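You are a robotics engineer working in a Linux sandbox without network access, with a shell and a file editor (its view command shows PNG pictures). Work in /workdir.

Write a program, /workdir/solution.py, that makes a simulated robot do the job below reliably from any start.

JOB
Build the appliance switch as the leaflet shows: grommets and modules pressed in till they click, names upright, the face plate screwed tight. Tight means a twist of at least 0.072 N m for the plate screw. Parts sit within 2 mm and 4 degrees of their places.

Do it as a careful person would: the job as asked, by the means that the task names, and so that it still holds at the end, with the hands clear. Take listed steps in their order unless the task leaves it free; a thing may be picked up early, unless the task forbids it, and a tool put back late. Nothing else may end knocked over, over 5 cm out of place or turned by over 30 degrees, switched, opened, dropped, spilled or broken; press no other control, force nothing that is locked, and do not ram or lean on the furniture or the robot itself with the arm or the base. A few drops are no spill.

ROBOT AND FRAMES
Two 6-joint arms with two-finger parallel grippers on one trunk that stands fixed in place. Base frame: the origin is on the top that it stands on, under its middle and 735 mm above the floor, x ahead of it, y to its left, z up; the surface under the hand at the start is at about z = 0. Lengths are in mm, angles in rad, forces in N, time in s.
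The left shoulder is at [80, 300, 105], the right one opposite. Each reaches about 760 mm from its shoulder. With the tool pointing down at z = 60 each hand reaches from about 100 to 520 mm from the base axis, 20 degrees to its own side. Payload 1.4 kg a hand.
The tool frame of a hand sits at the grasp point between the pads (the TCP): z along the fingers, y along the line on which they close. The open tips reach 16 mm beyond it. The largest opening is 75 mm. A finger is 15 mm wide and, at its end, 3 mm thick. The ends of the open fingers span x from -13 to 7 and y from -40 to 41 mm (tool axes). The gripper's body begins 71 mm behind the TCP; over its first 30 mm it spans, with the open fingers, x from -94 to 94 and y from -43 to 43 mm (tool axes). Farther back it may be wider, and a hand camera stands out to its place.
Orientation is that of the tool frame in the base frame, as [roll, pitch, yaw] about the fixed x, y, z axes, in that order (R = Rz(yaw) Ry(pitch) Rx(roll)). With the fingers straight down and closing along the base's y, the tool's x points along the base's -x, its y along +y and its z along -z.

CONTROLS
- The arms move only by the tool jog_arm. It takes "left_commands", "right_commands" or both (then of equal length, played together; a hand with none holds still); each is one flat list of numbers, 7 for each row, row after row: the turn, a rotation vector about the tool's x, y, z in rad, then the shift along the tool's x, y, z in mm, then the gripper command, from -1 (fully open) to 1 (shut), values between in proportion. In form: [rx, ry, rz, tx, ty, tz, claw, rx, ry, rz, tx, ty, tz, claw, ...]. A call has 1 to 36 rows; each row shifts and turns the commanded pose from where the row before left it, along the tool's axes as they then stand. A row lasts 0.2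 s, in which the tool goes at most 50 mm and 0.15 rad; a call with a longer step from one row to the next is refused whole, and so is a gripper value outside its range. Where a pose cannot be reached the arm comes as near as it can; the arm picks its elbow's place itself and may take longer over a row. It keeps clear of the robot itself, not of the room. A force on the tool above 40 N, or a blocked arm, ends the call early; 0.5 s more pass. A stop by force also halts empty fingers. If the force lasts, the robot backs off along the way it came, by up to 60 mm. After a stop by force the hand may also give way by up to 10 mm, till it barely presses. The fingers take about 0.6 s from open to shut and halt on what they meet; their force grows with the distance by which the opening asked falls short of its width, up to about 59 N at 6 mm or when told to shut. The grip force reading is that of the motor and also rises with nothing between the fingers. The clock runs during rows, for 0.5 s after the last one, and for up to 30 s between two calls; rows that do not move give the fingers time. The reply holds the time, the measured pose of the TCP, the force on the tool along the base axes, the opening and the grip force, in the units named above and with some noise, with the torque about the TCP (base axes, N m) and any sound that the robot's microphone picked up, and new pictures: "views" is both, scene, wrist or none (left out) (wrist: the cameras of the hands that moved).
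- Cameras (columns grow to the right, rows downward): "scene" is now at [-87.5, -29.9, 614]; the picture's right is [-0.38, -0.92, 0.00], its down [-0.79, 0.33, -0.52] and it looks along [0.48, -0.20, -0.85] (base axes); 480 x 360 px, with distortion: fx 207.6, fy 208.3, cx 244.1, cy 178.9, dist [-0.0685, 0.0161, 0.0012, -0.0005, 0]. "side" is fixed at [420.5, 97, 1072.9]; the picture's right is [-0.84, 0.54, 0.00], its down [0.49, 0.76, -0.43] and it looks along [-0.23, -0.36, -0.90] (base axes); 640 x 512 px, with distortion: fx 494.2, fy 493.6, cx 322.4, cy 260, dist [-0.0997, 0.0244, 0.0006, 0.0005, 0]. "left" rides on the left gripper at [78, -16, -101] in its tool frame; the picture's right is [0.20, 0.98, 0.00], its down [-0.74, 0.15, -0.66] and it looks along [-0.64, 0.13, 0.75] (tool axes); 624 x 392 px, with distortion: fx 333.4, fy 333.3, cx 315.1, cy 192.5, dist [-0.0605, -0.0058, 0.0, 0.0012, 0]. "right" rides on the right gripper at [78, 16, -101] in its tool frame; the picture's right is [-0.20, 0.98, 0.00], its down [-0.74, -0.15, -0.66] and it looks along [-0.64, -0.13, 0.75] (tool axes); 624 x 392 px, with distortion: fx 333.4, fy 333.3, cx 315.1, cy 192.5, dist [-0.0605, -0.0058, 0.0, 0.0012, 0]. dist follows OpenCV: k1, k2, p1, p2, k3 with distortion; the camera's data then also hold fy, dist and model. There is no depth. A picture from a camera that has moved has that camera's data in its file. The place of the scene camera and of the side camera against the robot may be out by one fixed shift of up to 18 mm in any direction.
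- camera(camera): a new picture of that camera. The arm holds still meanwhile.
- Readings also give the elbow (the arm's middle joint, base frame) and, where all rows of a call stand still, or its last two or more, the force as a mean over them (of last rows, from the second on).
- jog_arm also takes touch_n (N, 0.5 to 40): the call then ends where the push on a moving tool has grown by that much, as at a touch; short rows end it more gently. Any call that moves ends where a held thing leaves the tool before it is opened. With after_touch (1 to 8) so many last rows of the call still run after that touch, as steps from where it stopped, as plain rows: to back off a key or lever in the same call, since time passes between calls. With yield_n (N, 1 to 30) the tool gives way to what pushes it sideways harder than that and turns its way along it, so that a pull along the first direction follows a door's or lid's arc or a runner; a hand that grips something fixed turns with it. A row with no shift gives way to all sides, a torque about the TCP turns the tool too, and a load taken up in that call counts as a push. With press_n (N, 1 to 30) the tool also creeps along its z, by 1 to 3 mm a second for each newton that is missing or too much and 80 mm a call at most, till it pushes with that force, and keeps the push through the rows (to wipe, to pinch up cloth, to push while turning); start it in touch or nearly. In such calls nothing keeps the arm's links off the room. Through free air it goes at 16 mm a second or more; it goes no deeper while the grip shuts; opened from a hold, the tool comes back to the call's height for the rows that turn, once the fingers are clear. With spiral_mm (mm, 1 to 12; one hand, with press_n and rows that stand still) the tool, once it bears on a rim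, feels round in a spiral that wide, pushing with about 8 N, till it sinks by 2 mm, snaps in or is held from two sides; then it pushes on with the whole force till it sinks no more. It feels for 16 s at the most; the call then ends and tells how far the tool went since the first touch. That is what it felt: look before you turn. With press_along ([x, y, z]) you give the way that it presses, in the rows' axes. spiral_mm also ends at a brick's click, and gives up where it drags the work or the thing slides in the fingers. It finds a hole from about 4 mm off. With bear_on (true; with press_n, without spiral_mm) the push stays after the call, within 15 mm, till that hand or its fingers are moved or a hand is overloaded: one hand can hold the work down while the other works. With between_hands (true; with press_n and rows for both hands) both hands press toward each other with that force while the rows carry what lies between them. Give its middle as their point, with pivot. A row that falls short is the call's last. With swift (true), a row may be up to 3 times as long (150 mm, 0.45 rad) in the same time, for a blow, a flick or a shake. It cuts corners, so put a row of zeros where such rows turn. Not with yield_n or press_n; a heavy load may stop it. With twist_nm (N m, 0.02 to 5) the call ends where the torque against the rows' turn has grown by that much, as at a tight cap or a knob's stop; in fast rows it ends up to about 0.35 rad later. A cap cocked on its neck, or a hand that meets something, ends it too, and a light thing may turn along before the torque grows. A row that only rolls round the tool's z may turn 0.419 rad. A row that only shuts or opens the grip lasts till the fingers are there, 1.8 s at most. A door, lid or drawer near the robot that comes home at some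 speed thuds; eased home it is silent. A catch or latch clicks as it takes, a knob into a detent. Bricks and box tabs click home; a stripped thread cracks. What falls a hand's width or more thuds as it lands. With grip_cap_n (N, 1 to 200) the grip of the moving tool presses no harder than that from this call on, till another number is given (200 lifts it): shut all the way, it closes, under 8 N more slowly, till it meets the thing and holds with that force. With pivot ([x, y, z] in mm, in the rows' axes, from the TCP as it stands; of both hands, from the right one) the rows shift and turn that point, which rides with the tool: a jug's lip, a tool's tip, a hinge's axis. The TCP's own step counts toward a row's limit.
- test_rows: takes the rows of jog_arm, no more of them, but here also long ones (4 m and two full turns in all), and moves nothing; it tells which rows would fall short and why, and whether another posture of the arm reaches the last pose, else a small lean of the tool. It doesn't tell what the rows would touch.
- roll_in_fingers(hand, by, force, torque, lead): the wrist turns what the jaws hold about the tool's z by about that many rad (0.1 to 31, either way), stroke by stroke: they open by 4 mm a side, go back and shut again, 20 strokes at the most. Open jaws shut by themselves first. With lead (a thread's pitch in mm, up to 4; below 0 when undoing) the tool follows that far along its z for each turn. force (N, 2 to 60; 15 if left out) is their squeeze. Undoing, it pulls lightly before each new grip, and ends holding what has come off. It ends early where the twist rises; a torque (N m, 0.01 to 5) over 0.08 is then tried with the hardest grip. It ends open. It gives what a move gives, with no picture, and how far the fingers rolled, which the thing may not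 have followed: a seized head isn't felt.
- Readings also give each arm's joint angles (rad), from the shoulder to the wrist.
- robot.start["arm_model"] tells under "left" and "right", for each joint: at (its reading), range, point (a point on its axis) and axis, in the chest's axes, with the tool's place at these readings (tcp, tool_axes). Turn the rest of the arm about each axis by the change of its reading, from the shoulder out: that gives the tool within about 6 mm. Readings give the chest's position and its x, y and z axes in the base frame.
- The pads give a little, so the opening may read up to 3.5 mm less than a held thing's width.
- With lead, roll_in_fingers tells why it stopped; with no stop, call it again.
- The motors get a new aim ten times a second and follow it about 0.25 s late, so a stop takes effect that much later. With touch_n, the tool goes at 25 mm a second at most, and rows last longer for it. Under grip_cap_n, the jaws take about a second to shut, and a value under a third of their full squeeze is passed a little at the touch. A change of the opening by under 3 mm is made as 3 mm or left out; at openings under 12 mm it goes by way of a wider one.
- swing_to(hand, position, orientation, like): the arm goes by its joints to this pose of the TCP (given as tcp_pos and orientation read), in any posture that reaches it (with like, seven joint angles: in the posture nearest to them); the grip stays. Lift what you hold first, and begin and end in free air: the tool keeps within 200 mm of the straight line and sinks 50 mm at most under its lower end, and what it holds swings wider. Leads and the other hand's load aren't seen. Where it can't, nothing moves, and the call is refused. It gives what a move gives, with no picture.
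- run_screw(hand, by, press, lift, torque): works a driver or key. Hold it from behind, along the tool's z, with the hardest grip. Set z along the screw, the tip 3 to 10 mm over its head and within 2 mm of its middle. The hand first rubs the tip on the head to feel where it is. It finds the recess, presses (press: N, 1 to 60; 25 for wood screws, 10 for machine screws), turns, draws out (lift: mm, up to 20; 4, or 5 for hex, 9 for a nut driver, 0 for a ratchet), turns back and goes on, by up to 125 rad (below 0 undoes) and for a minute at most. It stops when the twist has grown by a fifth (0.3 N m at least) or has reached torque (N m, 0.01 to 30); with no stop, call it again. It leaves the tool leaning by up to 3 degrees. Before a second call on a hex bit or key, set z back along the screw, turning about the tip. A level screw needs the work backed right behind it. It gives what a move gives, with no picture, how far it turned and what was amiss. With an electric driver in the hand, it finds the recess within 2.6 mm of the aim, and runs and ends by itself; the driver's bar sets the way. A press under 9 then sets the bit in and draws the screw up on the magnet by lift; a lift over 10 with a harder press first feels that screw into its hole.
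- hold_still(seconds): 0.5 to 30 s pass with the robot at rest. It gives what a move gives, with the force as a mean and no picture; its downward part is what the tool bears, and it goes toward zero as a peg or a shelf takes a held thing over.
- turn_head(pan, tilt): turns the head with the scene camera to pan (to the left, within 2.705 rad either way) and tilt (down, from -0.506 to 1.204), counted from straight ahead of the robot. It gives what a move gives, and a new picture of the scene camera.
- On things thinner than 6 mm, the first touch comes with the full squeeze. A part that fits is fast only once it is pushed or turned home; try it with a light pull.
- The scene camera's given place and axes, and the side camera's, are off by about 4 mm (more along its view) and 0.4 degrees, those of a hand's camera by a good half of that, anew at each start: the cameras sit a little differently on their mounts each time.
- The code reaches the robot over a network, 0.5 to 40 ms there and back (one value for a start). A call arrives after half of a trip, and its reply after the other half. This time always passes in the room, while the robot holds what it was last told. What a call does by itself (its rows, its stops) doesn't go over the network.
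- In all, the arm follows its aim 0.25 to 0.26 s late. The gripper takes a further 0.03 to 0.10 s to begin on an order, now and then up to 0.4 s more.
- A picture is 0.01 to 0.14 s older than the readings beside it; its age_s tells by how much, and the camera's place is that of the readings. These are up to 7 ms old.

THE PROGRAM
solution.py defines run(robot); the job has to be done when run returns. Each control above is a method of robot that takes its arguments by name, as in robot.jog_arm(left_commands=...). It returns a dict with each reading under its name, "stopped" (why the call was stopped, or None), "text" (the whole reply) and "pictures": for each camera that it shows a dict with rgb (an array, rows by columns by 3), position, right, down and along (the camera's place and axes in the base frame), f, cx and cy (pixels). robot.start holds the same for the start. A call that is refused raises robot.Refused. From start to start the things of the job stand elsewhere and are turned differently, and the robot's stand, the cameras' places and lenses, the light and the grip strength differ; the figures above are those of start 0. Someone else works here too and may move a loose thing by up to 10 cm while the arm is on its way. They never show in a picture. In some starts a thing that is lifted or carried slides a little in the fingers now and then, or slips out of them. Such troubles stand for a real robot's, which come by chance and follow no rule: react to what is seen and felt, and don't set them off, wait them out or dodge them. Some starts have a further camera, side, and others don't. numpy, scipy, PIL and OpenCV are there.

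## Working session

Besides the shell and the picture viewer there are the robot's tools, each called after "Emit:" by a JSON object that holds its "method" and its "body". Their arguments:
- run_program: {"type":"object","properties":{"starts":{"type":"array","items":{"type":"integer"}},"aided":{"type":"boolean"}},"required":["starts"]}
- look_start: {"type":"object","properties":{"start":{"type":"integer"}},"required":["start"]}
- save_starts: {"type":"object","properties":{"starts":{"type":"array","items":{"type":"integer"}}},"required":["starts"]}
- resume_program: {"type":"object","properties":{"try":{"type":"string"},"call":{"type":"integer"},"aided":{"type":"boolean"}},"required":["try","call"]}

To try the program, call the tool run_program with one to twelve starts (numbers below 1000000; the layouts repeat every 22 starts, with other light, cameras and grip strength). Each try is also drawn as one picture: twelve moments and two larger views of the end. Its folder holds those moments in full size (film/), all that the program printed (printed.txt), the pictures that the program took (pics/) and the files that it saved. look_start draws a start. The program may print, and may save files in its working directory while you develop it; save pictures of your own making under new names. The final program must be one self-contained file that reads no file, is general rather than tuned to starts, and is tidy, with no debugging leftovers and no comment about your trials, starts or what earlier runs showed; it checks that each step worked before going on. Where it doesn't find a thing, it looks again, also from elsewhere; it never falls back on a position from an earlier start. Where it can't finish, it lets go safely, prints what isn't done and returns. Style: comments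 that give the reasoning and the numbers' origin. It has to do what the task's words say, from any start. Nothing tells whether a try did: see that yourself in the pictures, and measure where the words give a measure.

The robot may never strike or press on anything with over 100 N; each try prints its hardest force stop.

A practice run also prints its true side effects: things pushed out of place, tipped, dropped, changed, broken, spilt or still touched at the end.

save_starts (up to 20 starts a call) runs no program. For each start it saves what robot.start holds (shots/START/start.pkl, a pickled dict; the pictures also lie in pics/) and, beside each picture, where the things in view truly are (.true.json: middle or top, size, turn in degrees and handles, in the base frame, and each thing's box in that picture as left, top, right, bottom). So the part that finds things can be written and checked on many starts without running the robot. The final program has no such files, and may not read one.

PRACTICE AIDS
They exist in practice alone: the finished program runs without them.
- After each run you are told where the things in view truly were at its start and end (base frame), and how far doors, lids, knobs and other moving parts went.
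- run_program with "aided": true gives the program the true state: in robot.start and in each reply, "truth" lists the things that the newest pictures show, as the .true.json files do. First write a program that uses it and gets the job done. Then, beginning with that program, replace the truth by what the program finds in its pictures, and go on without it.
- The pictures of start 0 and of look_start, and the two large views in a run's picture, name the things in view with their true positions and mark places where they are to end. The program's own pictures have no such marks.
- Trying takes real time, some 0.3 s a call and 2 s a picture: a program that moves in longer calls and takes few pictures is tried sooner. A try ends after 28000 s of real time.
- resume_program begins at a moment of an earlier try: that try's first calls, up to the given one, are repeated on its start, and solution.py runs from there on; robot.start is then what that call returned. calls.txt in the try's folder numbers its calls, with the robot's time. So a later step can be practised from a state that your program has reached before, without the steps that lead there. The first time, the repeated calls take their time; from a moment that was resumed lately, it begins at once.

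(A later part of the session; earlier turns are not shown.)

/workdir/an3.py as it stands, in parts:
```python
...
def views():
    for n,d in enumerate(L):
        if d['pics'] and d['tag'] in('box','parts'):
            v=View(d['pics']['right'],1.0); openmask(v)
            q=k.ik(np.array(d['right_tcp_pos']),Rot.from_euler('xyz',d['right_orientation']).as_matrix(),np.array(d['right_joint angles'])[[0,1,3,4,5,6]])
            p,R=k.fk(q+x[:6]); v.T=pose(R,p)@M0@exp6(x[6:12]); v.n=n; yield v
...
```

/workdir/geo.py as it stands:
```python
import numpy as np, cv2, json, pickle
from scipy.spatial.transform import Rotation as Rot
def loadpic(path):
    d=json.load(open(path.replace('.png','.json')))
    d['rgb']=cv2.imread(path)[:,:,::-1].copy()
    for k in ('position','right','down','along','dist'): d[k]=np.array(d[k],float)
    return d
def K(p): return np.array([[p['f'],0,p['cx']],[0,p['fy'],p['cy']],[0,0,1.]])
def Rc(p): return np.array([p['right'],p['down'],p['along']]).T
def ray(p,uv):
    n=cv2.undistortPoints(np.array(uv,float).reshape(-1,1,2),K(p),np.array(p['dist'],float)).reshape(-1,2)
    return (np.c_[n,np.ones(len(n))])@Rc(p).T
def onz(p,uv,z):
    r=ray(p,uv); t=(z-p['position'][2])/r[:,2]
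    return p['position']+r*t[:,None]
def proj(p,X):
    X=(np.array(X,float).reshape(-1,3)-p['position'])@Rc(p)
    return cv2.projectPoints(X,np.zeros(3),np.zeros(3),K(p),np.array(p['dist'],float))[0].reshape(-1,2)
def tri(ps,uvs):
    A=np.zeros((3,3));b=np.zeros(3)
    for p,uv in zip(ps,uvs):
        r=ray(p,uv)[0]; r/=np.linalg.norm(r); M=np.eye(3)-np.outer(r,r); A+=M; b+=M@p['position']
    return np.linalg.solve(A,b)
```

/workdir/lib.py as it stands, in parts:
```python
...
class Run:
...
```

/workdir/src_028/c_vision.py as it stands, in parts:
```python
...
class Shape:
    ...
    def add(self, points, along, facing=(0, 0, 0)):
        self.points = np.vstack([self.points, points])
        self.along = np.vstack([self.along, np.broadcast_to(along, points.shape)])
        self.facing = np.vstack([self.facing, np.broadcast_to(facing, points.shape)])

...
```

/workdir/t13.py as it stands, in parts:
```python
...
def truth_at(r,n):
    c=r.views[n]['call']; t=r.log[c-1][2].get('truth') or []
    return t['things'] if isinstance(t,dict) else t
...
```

View /workdir/v/a.png

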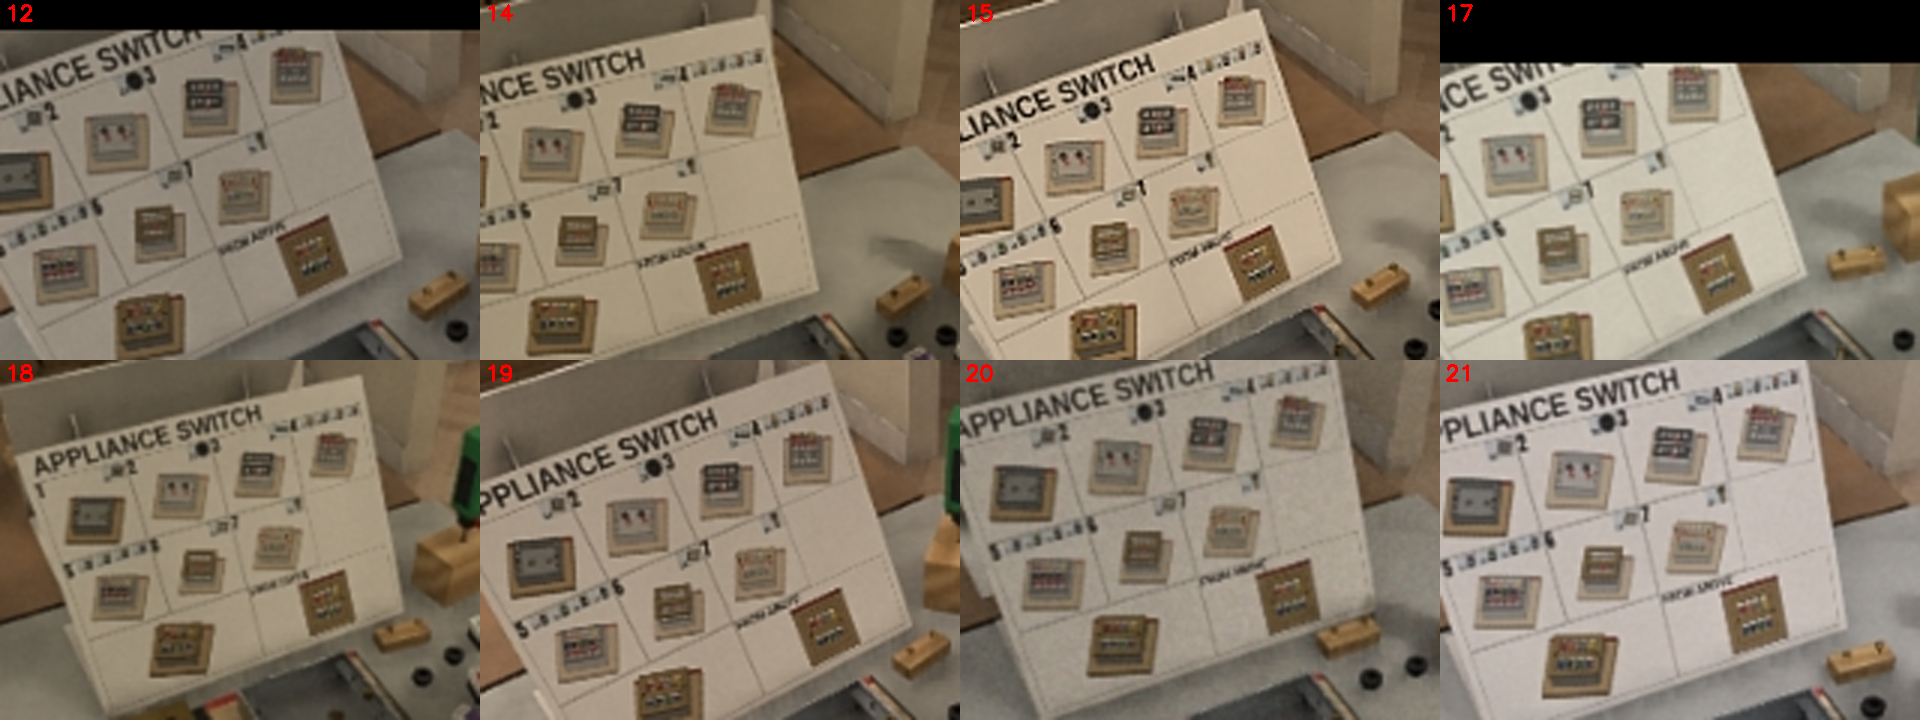

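```bash
cd /workdir; ls runs | sed 's/.*_start//' | awk '{print $1%22}' | sort -n | uniq | tr '\n' ' '; ls runs | grep -E 'start(19|20|21|41|42|43|63|64|34|36|37|39|40)$' | tr '\n' ' '; ls runs/030_start63/pics | head -20; cat t13.py | head -40
```

```text
0 1 2 3 4 5 6 7 8 9 10 11 12 13 14 15 16 17 18 19 20 21 028_start34 028_start36 028_start37 028_start39 028_start40 028_start41 028_start42 028_start43 029_start40 030_start63 030_start64 000_left.json
000_left.png
000_right.json
000_right.png
000_scene.json
000_scene.png
000_side.json
000_side.png
002_right.json
002_right.png
005_right.json
005_right.png
007_right.json
007_right.png
010_right.json
010_right.png
012_right.json
012_right.png
015_right.json
015_right.png
from lib import *
import sys
def truth_at(r,n):
    c=r.views[n]['call']; t=r.log[c-1][2].get('truth') or []
    return t['things'] if isinstance(t,dict) else t
NM={'oven':'oven','hob':'hob','hood':'hood','boiling':'tap','fridge':'fridge','freezer':'freezer','dishwasher':'dishes','wine':'wine'}
if __name__=='__main__':
  out=[]
  for d in sorted(glob.glob('runs/024_start*'))+sorted(glob.glob('runs/023_start*')):
    r=Run(d)
    for n in range(8,min(len(r.views),125)):
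        tt=[x for x in truth_at(r,n) if 'switch module' in x['name'] and x['foot_top_z'][0]<2]
        if not tt or (n>17 and n%2): continue
        v=r.view(n); sh=v.box@inverse(flat(355,-295))
        for x in tt:
            T=sh@flat(*x['centre'][:2],0,np.radians(x['yaw']+90))
            px=v.project(apply(T,(0,0,28)))
            if not v.is_free(px[None])[0]: continue
            if np.linalg.norm(v.camera[:3,3]-T[:3,3])>420: continue
            f=MODULES.fit(v,T)
            if f.match<.8 or f.shown<.6: continue
            c=rocker_colour(v,f.pose)
            if c is None: continue
            high=BEZEL[1]
            faces=[np.median(v.colours(apply(f.pose,[(xx+dx,y,high+z) for dx in(-1.5,1.5) for y in(-5,0,5)])),0) for xx,z in((-9,1.5),(1,3))]
            ends=[v.colours(apply(f.pose,[(xx,y,high) for y in range(-9,10,3)])) for xx in(-16.5,17)]
            out.append((d,n,NM[x['name'].split()[0]],c,faces,ends,np.linalg.norm(v.camera[:3,3]-T[:3,3])))
    print(d,len(out),flush=True)
  pickle.dump(out,open('col.pkl','wb'))
```

```bash
cd /workdir; python3 - <<'E'
import cv2,numpy as np
ims=[]
for s in ('028_start34','028_start36','028_start37','028_start39','028_start40','028_start41','028_start42','028_start43'):
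    import glob
    p=sorted(glob.glob(f'runs/{s}/pics/*_right.png'))[3]
    t=cv2.imread(p); cv2.putText(t,s[-2:],(5,20),0,0.7,(0,0,255),2); ims.append(cv2.resize(t[:200,200:],None,fx=1.15,fy=1.15))
cv2.imwrite('v/a.png',np.vstack([np.hstack(ims[:4]),np.hstack(ims[4:])]))
E
```

```text
(no output)
```

View /workdir/v/a.png

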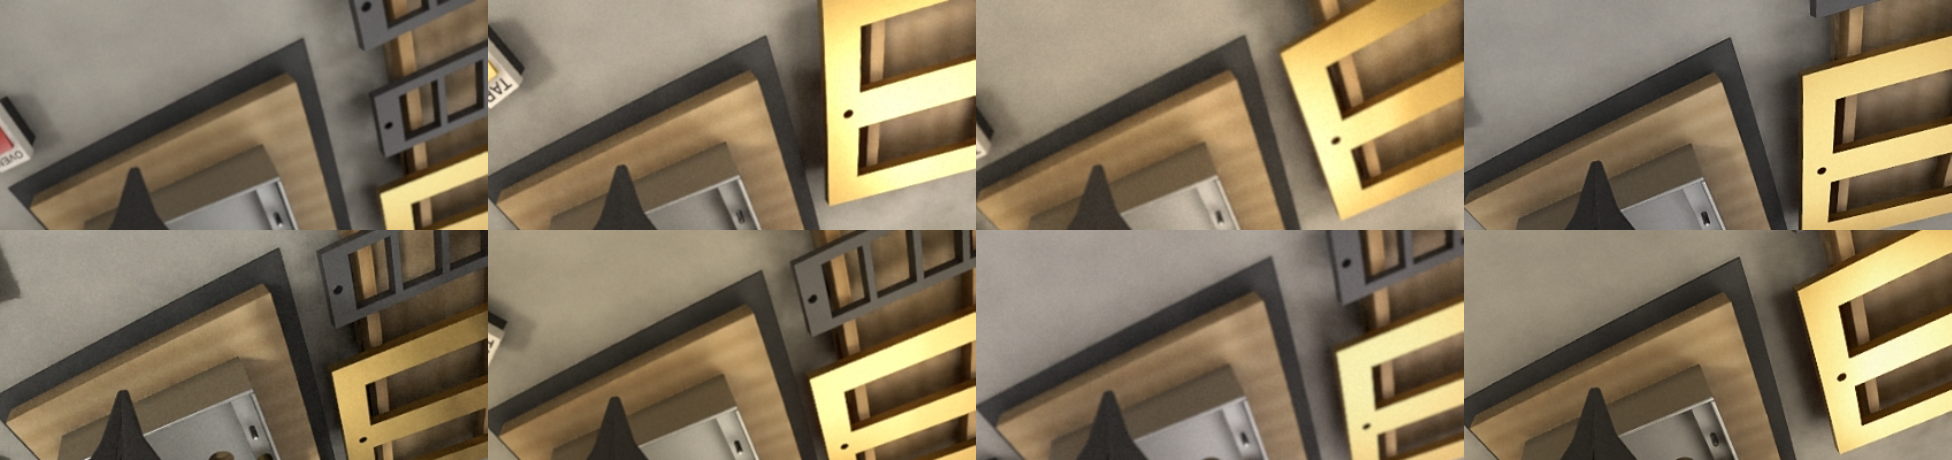

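Emit:
{"method": "look_start", "body": {"start": 21}}

```text
time: 0.0
left_tcp_pos: [393.9, 294.1, 116.2]
left_orientation: [-3.129, -0.024, -3.14]
left_ft_force: [-0.9, -0.7, -1.0]
left_torque: [-0.02, 0.03, 0.01]
left_opening: 74.9
left_grip_force: 0.0
left_joint angles: [0.01, 0.436, 0.0, 1.33, 1.4, 1.559, 0.012]
left_elbow: [192.0, 299.1, 344.1]
right_tcp_pos: [188.8, -628.8, 118.3]
right_orientation: [-3.133, -0.005, 3.136]
right_ft_force: [-0.1, -0.6, -0.1]
right_torque: [-0.03, -0.01, -0.01]
right_opening: 74.9
right_grip_force: 0.2
right_joint angles: [-1.084, 0.38, 0.0, 1.398, 1.358, 1.58, -1.079]
right_elbow: [114.9, -404.1, 349.9]
chest position: [0.1, -0.1, 105.0]
chest axes: [[1.0, 0.0, 0.0], [0.0, 1.0, 0.0], [0.0, 0.0, 1.0]]
head pan, tilt: [-0.422, 0.958]
pictures: runs/032_start21/pics/000_scene.png, runs/032_start21/pics/000_right.png, runs/032_start21/pics/000_left.png, runs/032_start21/pics/000_side.png
```

View /workdir/runs/032_start21/pics/000_scene.png

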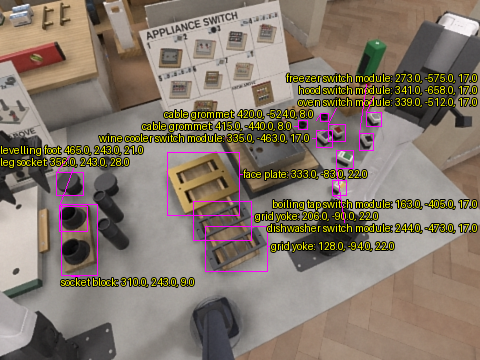

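```bash
cd /workdir; ls runs | head -40 | tr '\n' ' '; sed -n 1,40p lib.py
```

```text
003_start9 004_start0 005_start0 006_start0 007_start1 007_start2 007_start3 007_start4 008_start0 009_start2 010_start2 011_start0 012_start0 013_start0 014_start0 014_start2 015_start2 016_start2 017_start2 018_start2 019_start2 020_start2 021_start2 022_start2 023_start0 023_start1 023_start10 023_start2 023_start3 023_start4 023_start5 023_start6 023_start7 023_start8 023_start9 024_start11 024_start12 024_start13 024_start14 024_start15 import glob as _g
for _f in sorted(_g.glob('/workdir/src/[a-z]_*.py')): exec(compile(open(_f).read(),_f,'exec'))
import pickle,time,json
np.set_printoptions(suppress=True,precision=2,linewidth=200)
def draw(view,shape,T,sc=2,im=None,col=(0,255,0),front=None):
    if im is None:
        im=(view.image[:,:,::-1]*255).astype(np.uint8).copy(); im[view.free==0]=im[view.free==0]//2+np.array([60,0,0],np.uint8)
        im=cv2.resize(im,None,fx=sc,fy=sc,interpolation=cv2.INTER_CUBIC)
    if shape is None: return im
    i=view.visible(shape,T,front)
    a=view.project(apply(T,shape.points[i]+shape.along[i]*.3));b=view.project(apply(T,shape.points[i]-shape.along[i]*.3))
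    for p,q in zip(a,b): cv2.line(im,tuple((((p+.5)*sc-.5)*16).astype(int)),tuple((((q+.5)*sc-.5)*16).astype(int)),col,1,cv2.LINE_AA,4)
    return im
def tile(ims,cols,fn):
    ims=list(ims)
    h=max(i.shape[0] for i in ims); w=max(i.shape[1] for i in ims)
    ims=[cv2.copyMakeBorder(i,0,h-i.shape[0],0,w-i.shape[1],0) for i in ims]
    while len(ims)%cols: ims.append(ims[0]*0)
    cv2.imwrite(fn,np.vstack([np.hstack(ims[r:r+cols]) for r in range(0,len(ims),cols)]))
class Fake:
    def __init__(s,start): s.start=start; s.pic=start['pictures']['right']
    def camera(s,camera): return {'pictures':{'right':s.pic}}
import glob,os
from geo import loadpic
class Run:
    def __init__(s,d):
        s.d=d if '/' in d else sorted(glob.glob(f'/workdir/runs/{d}*'))[-1]; s.__dict__.update(pickle.load(open(s.d+'/log.pkl','rb')))
    def file(s,n):
        v=s.views[n]; fs=[f for f in sorted(glob.glob(f"{s.d}/pics/*_{v['side']}.png"),key=lambda f:int(os.path.basename(f).split('_')[0])) ]
        return fs[v['k']-1+len(fs)-max(w['k'] for w in s.views if w['side']==v['side'])]
    def view(s,n):
        d=s.views[n]; v=View(loadpic(s.file(n)),d['camera']); v.q=d['q']; v.tool=d['tool']; v.opening=d['opening']; v.box=d['box']
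        for h in hand_hulls(d['opening']): v.cover(apply(d['tool'],h))
        return v
def bundle(obs,mk,d,free,rounds=(3,2,2,1.5)):
    """obs: list of [view, guess, spread, front]; mk(d)->Shape"""
    d=dict(d); Ts=[o[1] for o in obs]
    for reach in rounds:
        sh=mk(d); ms=[]
        for o,T in zip(obs,Ts):
```

```bash
cd /workdir; python3 - <<'E'
import cv2,numpy as np,json
P={12:(315,255),14:(730,275),15:(1258,262),17:(1718,275),18:(328,603),19:(826,632),20:(1292,597),21:(1755,615)}
ims=[]
for i,s in enumerate((12,14,15,17,18,19,20,21)):
    p=f'shots/{s}/pics/000_scene.png'; im=cv2.imread(p); j=json.load(open(p[:-4]+'.json'))
    pos=np.array(j['position']);R=np.array([j['right'],j['down'],j['along']])
    c=R@(np.array([580,-315,150])-pos); u,v=c[0]/c[2]*j['f']+j['cx'],c[1]/c[2]*j['f']+j['cy']
    x,y=P[s]; u=int(u)-80+(x%480)//3; v=int(v)-60+(y%360)//3
    t=cv2.resize(im[v-11:v+11,u-11:u+11],None,fx=14,fy=14,interpolation=cv2.INTER_LANCZOS4).astype(np.float32)
    w=np.percentile(im[v-30:v+30,u-30:u+30].reshape(-1,3),80,axis=0); t=t/w; g=t.mean(2,keepdims=True); t=np.clip((g+(t-g)*2)*300,0,255).astype(np.uint8)
    cv2.putText(t,str(s),(5,20),0,0.7,(0,0,255),2); ims.append(t)
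cv2.imwrite('v/a.png',np.vstack([np.hstack(ims[:4]),np.hstack(ims[4:])]))
E
```

```text
(no output)
```

View /workdir/v/a.png

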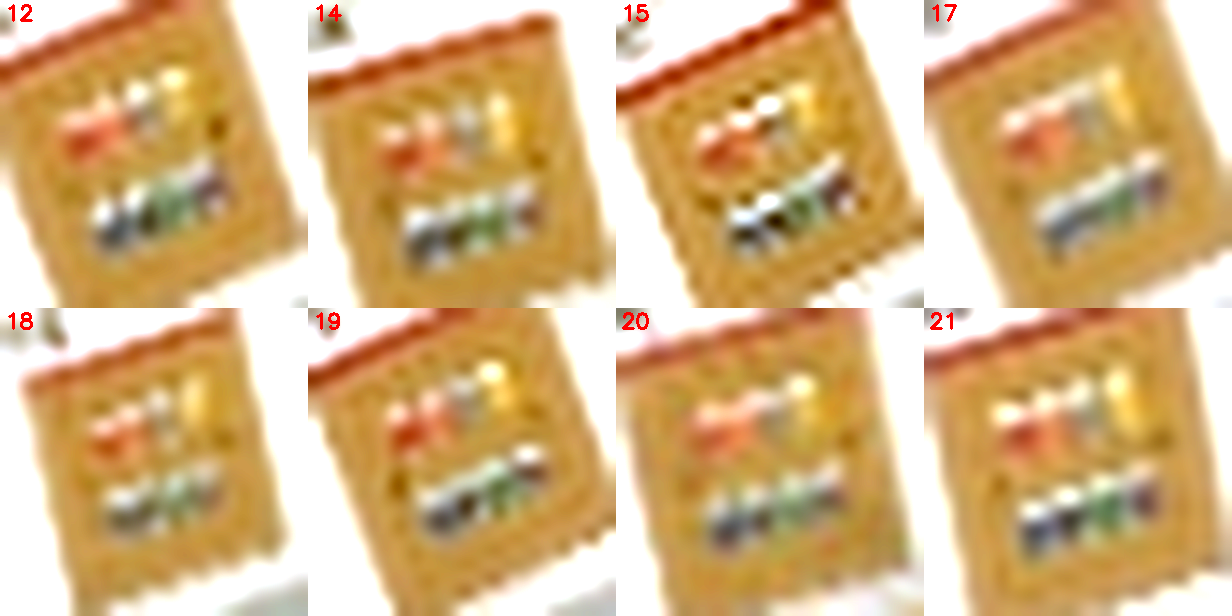

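```bash
cd /workdir; grep -l -E "left the (tool|fingers)|slip" runs/02[3-9]*/printed.txt runs/030*/printed.txt | while read f; do echo "== $f"; grep -E "left the|slip" $f | cut -c1-200 | head -3; done; for d in runs/02[3-9]* runs/030*; do grep -H -E "left the tool|has left" $d/notes.txt 2>/dev/null | cut -c1-220 | head -2; done
```

```text
== runs/028_start42/printed.txt
face plate: stopped in row 4 (right hand): the held thing left the tool; the commanded pose is now the measured one
== runs/030_start48/printed.txt
face plate: stopped in row 8 (right hand): the held thing left the tool; the commanded pose is now the measured one
right screw: stopped in row 1 (right hand): the held thing left the tool; the commanded pose is now the measured one
== runs/030_start50/printed.txt
face plate: stopped in row 5 (right hand): the held thing left the tool; the commanded pose is now the measured one
runs/024_start13/notes.txt:[961 v158 2011s]   !! play stopped in row 8 (right hand): the held thing left the tool; the commanded pose is now the measured one
runs/028_start42/notes.txt:[610 v167 915s]   !! send stopped in row 4 (right hand): the held thing left the tool; the commanded pose is now the measured one
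runs/030_start48/notes.txt:[504 v130 735s]   !! send stopped in row 8 (right hand): the held thing left the tool; the commanded pose is now the measured one
runs/030_start48/notes.txt:[821 v168 1449s]   !! send stopped in row 3 (right hand): the held thing left the tool; the commanded pose is now the measured one
runs/030_start50/notes.txt:[528 v135 847s]   !! send stopped in row 5 (right hand): the held thing left the tool; the commanded pose is now the measured one
```

```bash
cd /workdir; for x in "028_start42 610" "030_start48 504" "030_start50 528" "024_start13 961"; do set -- $x; echo "=== $1"; grep -n -B4 -A7 "^\[$2 .*left the tool" runs/$1/notes.txt | cut -c1-170 | head -14; done; grep -il "yoke.*given up\|yoke: " runs/02[4-9]*/printed.txt
```

```text
=== 028_start42
390-[606 v166 911s]   confirm face plate 0.84/0.6 [ 0.1 -0.9 -0.4 14.5  2.3 -0.1] 
391-[607 v166 912s]   shut_on 23.60 60.00 held [ 0.8  0.  15.4] off 1.86
392-[609 v167 914s]   see_held 0.97 n1 [  0.1  -0.4   0.6 -17.6  -6.7  -0.5] 23.60
393-[609 v167 914s]   pick done
394:[610 v167 915s]   !! send stopped in row 4 (right hand): the held thing left the tool; the commanded pose is now the measured one
395-[613 v168 919s]   see_box [0.83, 0.83] [ 1.3  0.9 -0.2 14.6 -1.3 -8. ]
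396-[615 v169 922s]   see_box [0.88, 0.88] [ 1.2  0.3  0.5  9.8 -4.8 -7.2]
397-[615 v169 922s]   sits True 0.76/0.5 [-0.   2.2 -2.  -4.2  7.3 -2. ]
398-[615 v169 922s] == left screw call 615
399-[615 v169 922s]   plan_grasp [ 496. -441.   11.] yaw 0 z [ 0.   -0.2  -0.98] aside 0 open 23 room 3.2
400-[618 v170 931s]   confirm screw block 0.98/1.0 [  0.6  -0.7   1.2 -15.4 -12.6 -14.1] 
401-[620 v171 932s]   confirm screw block 0.98/1.0 [ -1.1  -0.3  -0.5 -10.7  -8.5   4. ] 
=== 030_start48
299-[499 v129 730s]   confirm face plate 0.95/0.6 [-0.5 -0.1 -0.3  6.6  0.2  0.1] 
300-[500 v129 731s]   shut_on 23.30 54.60 held [ 0.1  0.  19.9] off 0.21
301-[503 v130 733s]   find_held 0.98 n1 [ 0.1 -0.1 -0.  -7.6 -0.8 -4.3] 23.30
302-[503 v130 733s]   pick done
303:[504 v130 735s]   !! send stopped in row 8 (right hand): the held thing left the tool; the commanded pose is now the measured one
304-[505 v130 736s]   sits False 0.98/0.5 [-0.1 -0.  -0.   7.4  1.9 -4.3]
305-[507 v131 738s]   plan_grasp [ 333. -101.   20.] yaw 99 z [ 0. -0. -1.] aside 0 open 38 room 23.2
306-[509 v132 742s]   confirm face plate 0.95/0.6 [ 1.6 -1.8  0.8  5.8 -0.1 -6.2] 
307-[509 v132 742s]   plan_grasp [ 334. -102.   20.] yaw 99 z [ 0. -0. -1.] aside 0 open 38 room 23.9
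308-[511 v133 743s]   confirm face plate 0.97/0.6 [-0.6 -0.4  0.2  5.3 -0.9  0.2] 
309-[518 v134 749s]   confirm face plate 0.94/0.6 [-0.5  0.5  0.8  6.7 -1.5 -0.1] 
310-[521 v135 751s]   confirm face plate 0.96/0.6 [ 0.3  0.   0.1  7.8 -1.8 -0.7] 
=== 030_start50
308-[518 v134 819s]   held 0.90 [-0.1 -0.  -0.1 -1.9 -2.   1.4] 23.80
309-[518 v134 819s]   see_box [0.76, 0.75, 0.59, 0.41, 0.27] [-0.  -2.2  1.6 -8.9 -3.4 -4.2]
310-[523 v135 832s]   held 0.95 [ 0.1 -0.   0.1  0.4  2.4 -1.5] 23.80
311-[523 v135 832s]   see_box [0.74, 0.73, 0.64, 0.61, 0.6] [ 0.3 -1.   1.5 -1.  -4.2 -3.1]
312:[528 v135 847s]   !! send stopped in row 5 (right hand): the held thing left the tool; the commanded pose is now the measured one
313-[532 v136 849s]   see_box [0.65, 0.65, 0.44, 0.34, 0.21] [ 0.7 -0.7  1.4  0.9 -5.7 -1.5]
314-[534 v137 858s]   see_box [0.8] [ 0.1 -1.3  0.9 -3.9 -3.3 -1.3]
315-[536 v138 864s]   see_box [0.71, 0.72, 0.72, 0.44, 0.27] [ 0.   1.1  0.9  6.6 -2.7  2.1]
316-[536 v138 864s]   sits False 0.85/0.7 [  2.6   0.2  -2.9  -8.9  10.9 -15.4]
317-[536 v138 864s]   plan_grasp [ 356. -292.   70.] yaw 90 z [ 0. -0. -1.] aside 0 open 38 room 73.3
318-[538 v139 868s]   confirm face plate 0.97/0.6 [ 0.6 -0.4 -0.1  7.7 -4.3 -2.7] 
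319-[538 v139 868s]   plan_grasp [ 356. -293.   70.] yaw 89 z [ 0. -0. -1.] aside 0 open 38 room 73.4
=== 024_start13
397-[928 v158 1911s]   play stroke 7.20 51.80 lag 6 [ 354.1 -352.3   84.4]
398-[937 v158 1940s]   play stroke 7.20 52.10 lag 9 [ 354.1 -352.5   84.3]
399-[943 v158 1966s]   play stroke 7.60 51.60 lag 8 [ 354.3 -352.6   82.9]
400-[952 v158 1993s]   !! play stopped in row 32 (right hand): the torque grew by the amount asked; the commanded pose is now the measured one
401:[961 v158 2011s]   !! play stopped in row 8 (right hand): the held thing left the tool; the commanded pose is now the measured one
402-[969 v158 2028s]   !! play stopped in row 22 (right hand): the torque grew by the amount asked; the commanded pose is now the measured one
403-[974 v158 2042s]   tighten done
runs/024_start12/printed.txt
runs/028_start36/printed.txt
```

```bash
cd /workdir; cat runs/028_start36/printed.txt | cut -c1-160 | head; cat runs/024_start12/printed.txt | cut -c1-160 | head -5; grep -n -A22 "== top yoke" runs/028_start36/notes.txt | cut -c1-170 | tail -18; sed -n 380,402p runs/028_start42/notes.txt | cut -c1-150 >/dev/null; cat runs/028_start42/printed.txt | cut -c1-200
```

```text
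right grommet: stopped in row 9 (right hand): the arm was blocked (forearm on something outside); the commanded pose is now the measured one
right grommet: stopped in row 8 (right hand): the arm was blocked (forearm on something outside); the commanded pose is now the measured one
right grommet: stopped in row 8 (right hand): the arm was blocked (forearm on something outside); the commanded pose is now the measured one
right grommet: it stands on the rim
bottom yoke: it stands on the rim
bottom yoke: it stands on the rim
bottom yoke: it stands on the rim
bottom yoke: it stands on the rim
bottom yoke: it stands on the rim
bottom yoke: it stands on the rim
top yoke: it stands on the rim
hood module: it does not sit in its place (match 0.91, off by [ 0.02  2.32  6.15  0.04  0.02 -0.01])
hood module: no module is to be found
hood module: no module is to be found
hood module: no module is to be found
111-[208 v54 356s]   confirm yoke 0.95/0.9 [-0.2 -0.1  0.  21.9 10.7 -0.9] 
112-[209 v54 357s]   shut_on 47.20 50.40 held [-0.1 -0.  12. ] off 0.57
113-[211 v55 359s]   see_held 0.99 n1 [  0.1  -0.3   0.1 -20.5 -15.1  -2. ] 47.20
114-[211 v55 359s]   pick done
115-[213 v56 363s]   see_held 0.97 n1 [ 0.   0.1  0.   0.1  1.1 -0.7] 47.20
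116-[213 v56 363s]   see_box [0.71, 0.88] [ 1.1  2.9 -0.3  1.1 -3.   5.1]
117-[218 v57 374s]   see_held 0.98 n1 [-0.  -0.  -0.  -0.2 -1.2  0. ] 47.20
118-[218 v57 374s]   see_box [0.63, 0.91] [ 1.1  3.   0.3 -0.8 -3.   5.7]
119-[218 v57 374s]   line_up [  1.1  -0.2   5.1   6.7 -16.9  -1.8] shift [0. 0.]
120-[220 v58 376s]   see_held 0.99 n1 [-0.   0.  -0.   0.1  0.1 -0.4] 47.20
121-[220 v58 376s]   see_box [0.7, 0.88] [ 0.7  3.8 -0.1  2.1 -4.1  7.1]
122-[220 v58 376s]   see_entry [-0.2 -0.4 -4.9 -1.6 17.4 -1.1]
123-[223 v58 380s]   press [ 0.9  0.7  0.4 -0.1  0.4  2.1]  F 2.70
124-[226 v58 383s]   insert done
125-[227 v59 383s]   see_box [0.74, 0.68] [0.4 1.2 0.5 0.3 0.5 6.6]
126-[227 v59 383s]   sits True 0.97/0.8 [ 0.4  2.1 -3.7 -2.3  8.5  0.2]
127-[227 v59 383s] == bottom yoke call 227
128-[227 v59 383s]   plan_grasp [ 92. -60.  22.] yaw 82 z [ 0. -0. -1.] aside 0 open 62 room 18.4
left grommet: the grommet is not where it was seen
left grommet: it is not home yet
right grommet: it stands on the rim
freezer module: it is not home yet
freezer module: it is not home yet
freezer module: in its place after three hard pushes, but no click was heard
face plate: stopped in row 4 (right hand): the held thing left the tool; the commanded pose is now the measured one
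Stopped: row 1 steps farther than a row can; nothing moved. Not done: left screw, right screw, tightening the left screw, tightening the right screw.
The hand could not be withdrawn: a pose on the way is out of reach
```

```bash
cd /workdir; sed -n 128,175p runs/028_start36/notes.txt | cut -c1-150; cat t32.py | head -30
```

```text
[227 v59 383s]   plan_grasp [ 92. -60.  22.] yaw 82 z [ 0. -0. -1.] aside 0 open 62 room 18.4
[229 v60 388s]   confirm yoke 1.00/0.9 [-0.9  1.3  1.  18.1 13.6 -3.2] 
[229 v60 388s]   plan_grasp [ 91. -59.  23.] yaw 81 z [ 0. -0. -1.] aside 0 open 62 room 19.4
[231 v61 389s]   confirm yoke 0.97/0.9 [ 0.1 -0.  -0.2 20.6 14.4 -0.7] 
[234 v62 392s]   confirm yoke 0.97/0.9 [-0.1 -0.5  0.2 20.3 13.5  0.3] 
[235 v62 393s]   shut_on 47.20 50.50 held [-0.8  0.  11.6] off -0.20
[237 v63 394s]   see_held 0.97 n1 [  0.1  -0.2  -0.3 -21.2 -18.4  -3.6] 47.20
[237 v63 394s]   pick done
[239 v64 399s]   see_held 0.95 n1 [-0.   0.   0.  -0.2 -0.2  0.2] 47.20
[239 v64 399s]   see_box [0.65, 0.65] [ 0.8 -0.4  0.5 -6.8  9.9  0. ]
[241 v65 402s]   see_held 0.96 n1 [ 0.   0.   0.   0.2 -2.5 -0.1] 47.20
[241 v65 402s]   see_box [0.7, 0.64] [ 0.6 -0.6  0.6 -7.  11.3  1.3]
[244 v66 408s]   see_held 0.96 n1 [ 0.   0.   0.  -0.2 -0.4  0.2] 47.20
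[244 v66 408s]   see_box [0.68, 0.67] [ 0.7 -0.3  0.8 -5.9 10.2  2. ]
[244 v66 408s]   line_up [  1.6   0.5   7.8   1.4 -33.9  -2.1] shift [0. 0.]
[246 v67 410s]   see_held 0.99 n1 [-0.  -0.1 -0.  -7.   1.6  0.5] 47.20
[246 v67 410s]   see_box [0.65, 0.63] [ 0.2 -0.3 -0.  -7.1 11.7  2.6]
[246 v67 410s]   see_entry [ 0.4  0.3 -0.2  2.1  2.3 -3.6]
[248 v68 411s]   see_held 0.99 n1 [ 0.  -0.  -0.  -0.2  1.1  0.1] 47.20
[248 v68 411s]   see_box [0.63, 0.6] [ 0.1  0.7 -0.2 -2.3  9.4  5.4]
[248 v68 411s]   see_entry [ 0.6  0.7 -0.3  1.2  5.8 -4.9]
[248 v68 411s]   !! enter it stands on the rim
[253 v69 416s]   see_held 0.96 n1 [-0.  -0.  -0.   0.3  1.1 -0.4] 47.20
[253 v69 416s]   see_box [0.68, 0.64] [ 0.7 -0.8  0.4 -9.9  9.8  3. ]
[255 v70 419s]   see_held 0.96 n1 [ 0.   0.1  0.1  0.7 -0.6 -0.4] 47.20
[255 v70 419s]   see_box [0.63, 0.65] [  0.    0.3   0.8 -10.4  13.    2.4]
[260 v71 430s]   see_held 0.92 n1 [ 0.   0.   0.  -0.1 -1.6  0.5] 47.20
[260 v71 430s]   see_box [0.62, 0.66] [ 0.3  0.3  0.6 -8.5 11.3  1.3]
[260 v71 430s]   line_up [  1.5  -0.    8.1   2.1 -33.2   0.5] shift [0.02 0.12]
[262 v72 432s]   see_held 0.98 n1 [-0.  -0.1 -0.1 -9.6  0.7  1.2] 47.20
[262 v72 432s]   see_box [0.61, 0.61] [ 0.2  0.4  0.1 -8.  12.1  0.2]
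[262 v72 432s]   see_entry [ 0.1 -0.4 -0.4  3.7  6.4  1.3]
[264 v73 434s]   see_held 0.97 n1 [-0.  -0.  -0.  -0.3  0.9  0.3] 47.20
[264 v73 434s]   see_box [0.63, 0.61] [-0.1  0.9 -0.2 -2.7 11.3  4.6]
[264 v73 434s]   see_entry [ 0.2  1.4 -0.3  2.2  7.1 -0.1]
[264 v73 434s]   !! enter it stands on the rim
[269 v74 438s]   see_held 0.98 n1 [-0.   0.  -0.   0.8  0.1  0.1] 47.20
[269 v74 438s]   see_box [0.66, 0.66] [ 0.7 -0.2  0.4 -9.1 10.7  0.9]
[271 v75 441s]   see_held 0.96 n1 [ 0.   0.1  0.1  0.7 -1.5 -0.3] 47.20
[271 v75 441s]   see_box [0.67, 0.66] [ 0.7  0.2  0.6 -1.8 10.6 -0.6]
[271 v75 441s]   line_up [  1.4   0.3   7.6  -1.3 -32.7   4.2] shift [-0.1  -0.54]
[273 v76 443s]   see_held 0.96 n1 [-0.  -0.1 -0.1 -5.1  0.3  0.6] 47.20
[273 v76 443s]   see_box [0.63, 0.64] [ 0.2  0.1  0.1 -9.2 11.2  0.6]
[273 v76 443s]   see_entry [ 0.1 -0.9 -0.3  2.9  9.   4.5]
[275 v77 445s]   see_held 0.97 n1 [-0.   0.  -0.  -0.2  0.3  0.1] 47.20
[275 v77 445s]   see_box [0.64, 0.61] [-0.1  1.1 -0.2 -1.4 10.2  5.9]
[275 v77 445s]   see_entry [ 0.2  1.  -0.3  0.5 10.4  2.5]
[275 v77 445s]   !! enter it stands on the rim
from t13 import *
for d in sorted(glob.glob(sys.argv[1])):
    r=Run(d); last={}; tcp=None; T=0; ev=[]
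    for i,(n,k,rep) in enumerate(r.log):
        if 'right_tcp_pos' in rep: tcp=np.array(rep['right_tcp_pos']); T=rep['time']
        t=rep.get('truth') or []; t=t['things'] if isinstance(t,dict) else t
        for x in t:
            if 'centre' not in x or any(w in x['name'] for w in('yoke','grommet','plate screw')): continue
            c=np.array(x['centre']); nm=x['name']
            if nm in last:
                c0,i0,T0,y0=last[nm]
                if np.linalg.norm(c-c0)>2.5 and abs(c[2]-c0[2])<3 and (c[2]<30 or 'module' not in nm and 'face' not in nm):
                    ev.append(f"   {nm[:14]} {c0}->{c} yaw {y0}->{x.get('yaw')} calls {i0}-{i} t {T0:.0f}-{T:.0f} tcp {tcp.round()}")
            last[nm]=(c,i,T,x.get('yaw'))
    print(d, len(r.log)); 
    if ev: print('\n'.join(ev[:4]))
```

```bash
cd /workdir; grep -n -E "left the|has left|no yoke|sits" runs/028_start36/notes.txt | cut -c1-170 | sed -n 1,14p; python3 - <<'E'
from t13 import *
r=Run('runs/028_start36'); last=None
for n in range(76,len(r.views)):
    y=[(x['centre'],x['yaw'],x['tilt']) for x in truth_at(r,n) if 'yoke' in x['name']]
    if y!=last and any(t[2]>5 for t in y): print(n,r.views[n]['call'],y)
    last=y
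E
```

```text
40:[80 v28 140s]   sits True
105:[202 v51 349s]   sits True
126:[227 v59 383s]   sits True 0.97/0.8 [ 0.4  2.1 -3.7 -2.3  8.5  0.2]
```

```bash
cd /workdir; python3 - <<'E'
import glob,pickle
for d in sorted(glob.glob('runs/02[3-9]*')+glob.glob('runs/030*')):
    try: L=pickle.load(open(d+'/log.pkl','rb'))['log']
    except Exception: continue
    seen=set()
    for i,(n,k,r) in enumerate(L):
        t=r.get('truth') or []; t=t['things'] if isinstance(t,dict) else t
        for x in t:
            if ('yoke' in x['name'] or 'face' in x['name']) and x.get('tilt',0)>7 and x['centre'][2]<80 and x['centre'][0]>230 and x['name'] not in seen: seen.add(x['name']); print(d,i,x['name'],x['centre'],x['yaw'],x['tilt'],r.get('right_opening'))
        if r.get('stopped') and 'left the tool' in r['stopped']: print('   slip',d,i,r['right_tcp_pos'])
E
```

```text
   slip runs/024_start13 960 [355.5, -353.9, 87.8]
   slip runs/028_start42 609 [384.2, -85.2, 106.7]
   slip runs/030_start48 503 [352.8, -111.0, 111.3]
   slip runs/030_start48 820 [355.1, -356.1, 91.1]
   slip runs/030_start48 858 [351.4, -361.1, 87.9]
   slip runs/030_start50 527 [358.9, -294.3, 100.8]
```

```bash
cd /workdir; ls -d runs/02[5-9]*; grep -l -i "yoke" runs/02[3-9]*/printed.txt runs/030*/printed.txt | while read f; do echo "== $f"; grep -i yoke $f | cut -c1-170 | sort | uniq -c | head -4; done
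```

```text
runs/025_start0
runs/026_start13
runs/027_start13
runs/028_start33
runs/028_start34
runs/028_start36
runs/028_start37
runs/028_start38
runs/028_start39
runs/028_start40
runs/028_start41
runs/028_start42
runs/028_start43
runs/028_start46
runs/028_start47
runs/029_start40
== runs/024_start12/printed.txt
      1 top yoke: it stands on the rim
== runs/024_start17/printed.txt
      1 Stopped: left grommet: given up. Not done: left grommet, right grommet, top yoke, bottom yoke, tap module, hood module, hob module, oven module, wine module, dishes modul
== runs/028_start36/printed.txt
      1 Stopped: bottom yoke: given up. Not done: bottom yoke, tap module, hood module, hob module, oven module, wine module, dishes module, freezer module, fridge module, face p
     12 bottom yoke: it stands on the rim
== runs/028_start37/printed.txt
      1 Stopped: the box does not show well enough to calibrate by. Not done: finding the things, left grommet, right grommet, top yoke, bottom yoke, tap module, hood module, hob
== runs/028_start39/printed.txt
      1 Stopped: the box does not show well enough to calibrate by. Not done: finding the things, left grommet, right grommet, top yoke, bottom yoke, tap module, hood module, hob
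```

```bash
cd /workdir; for f in runs/02[34]*/printed.txt; do echo "$f: $(tail -3 $f | cut -c1-110 | tr '\n' '|')"; done | cut -c1-300; grep -l "left the tool" runs/*/calls.txt runs/*/*.txt 2>/dev/null | sort -u
```

```text
runs/023_start0/printed.txt: 
runs/023_start1/printed.txt: 
runs/023_start10/printed.txt: 
runs/023_start2/printed.txt: 
runs/023_start3/printed.txt: 
runs/023_start4/printed.txt: 
runs/023_start5/printed.txt: 
runs/023_start6/printed.txt: 
runs/023_start7/printed.txt: 
runs/023_start8/printed.txt: 
runs/023_start9/printed.txt: 
runs/024_start11/printed.txt: tap module: no module is to be found|tap module: no module is to be found|Stopped: tap module: given up. Not done: tap module, hood module, hob module, oven module, wine module, dishes|
runs/024_start12/printed.txt: hood module: no module is to be found|hood module: no module is to be found|Stopped: hood module: given up. Not done: hood module, hob module, oven module, wine module, dishes module, fr|
runs/024_start13/printed.txt: setting the right screw: it stands on the rim|tightening the left screw: stopped in row 24 (right hand): the force on the tool passed its limit at 40 N (the|The switch is built.|
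runs/024_start14/printed.txt: tap module: no module is to be found|tap module: no module is to be found|Stopped: tap module: given up. Not done: tap module, hood module, hob module, oven module, wine module, dishes|
runs/024_start15/printed.txt: dishes module: no module is to be found|dishes module: no module is to be found|Stopped: dishes module: given up. Not done: dishes module, freezer module, fridge module, face plate, setting |
runs/024_start16/printed.txt: tap module: no module is to be found|tap module: no module is to be found|Stopped: tap module: given up. Not done: tap module, hood module, hob module, oven module, wine module, dishes|
runs/024_start17/printed.txt: left grommet: it stands on the rim|left grommet: it stands on the rim|Stopped: left grommet: given up. Not done: left grommet, right grommet, top yoke, bottom yoke, tap module, hoo|
runs/024_start18/printed.txt: tap module: a pose was out of reach|tap module: a pose was out of reach|Stopped: tap module: given up. Not done: tap module, hood module, hob module, oven module, wine module, dishes|
runs/013_start0/printed.txt
runs/022_start2/notes.txt
runs/024_start13/notes.txt
runs/028_start42/notes.txt
runs/028_start42/printed.txt
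runs/030_start48/notes.txt
runs/030_start48/printed.txt
runs/030_start50/notes.txt
runs/030_start50/printed.txt
```

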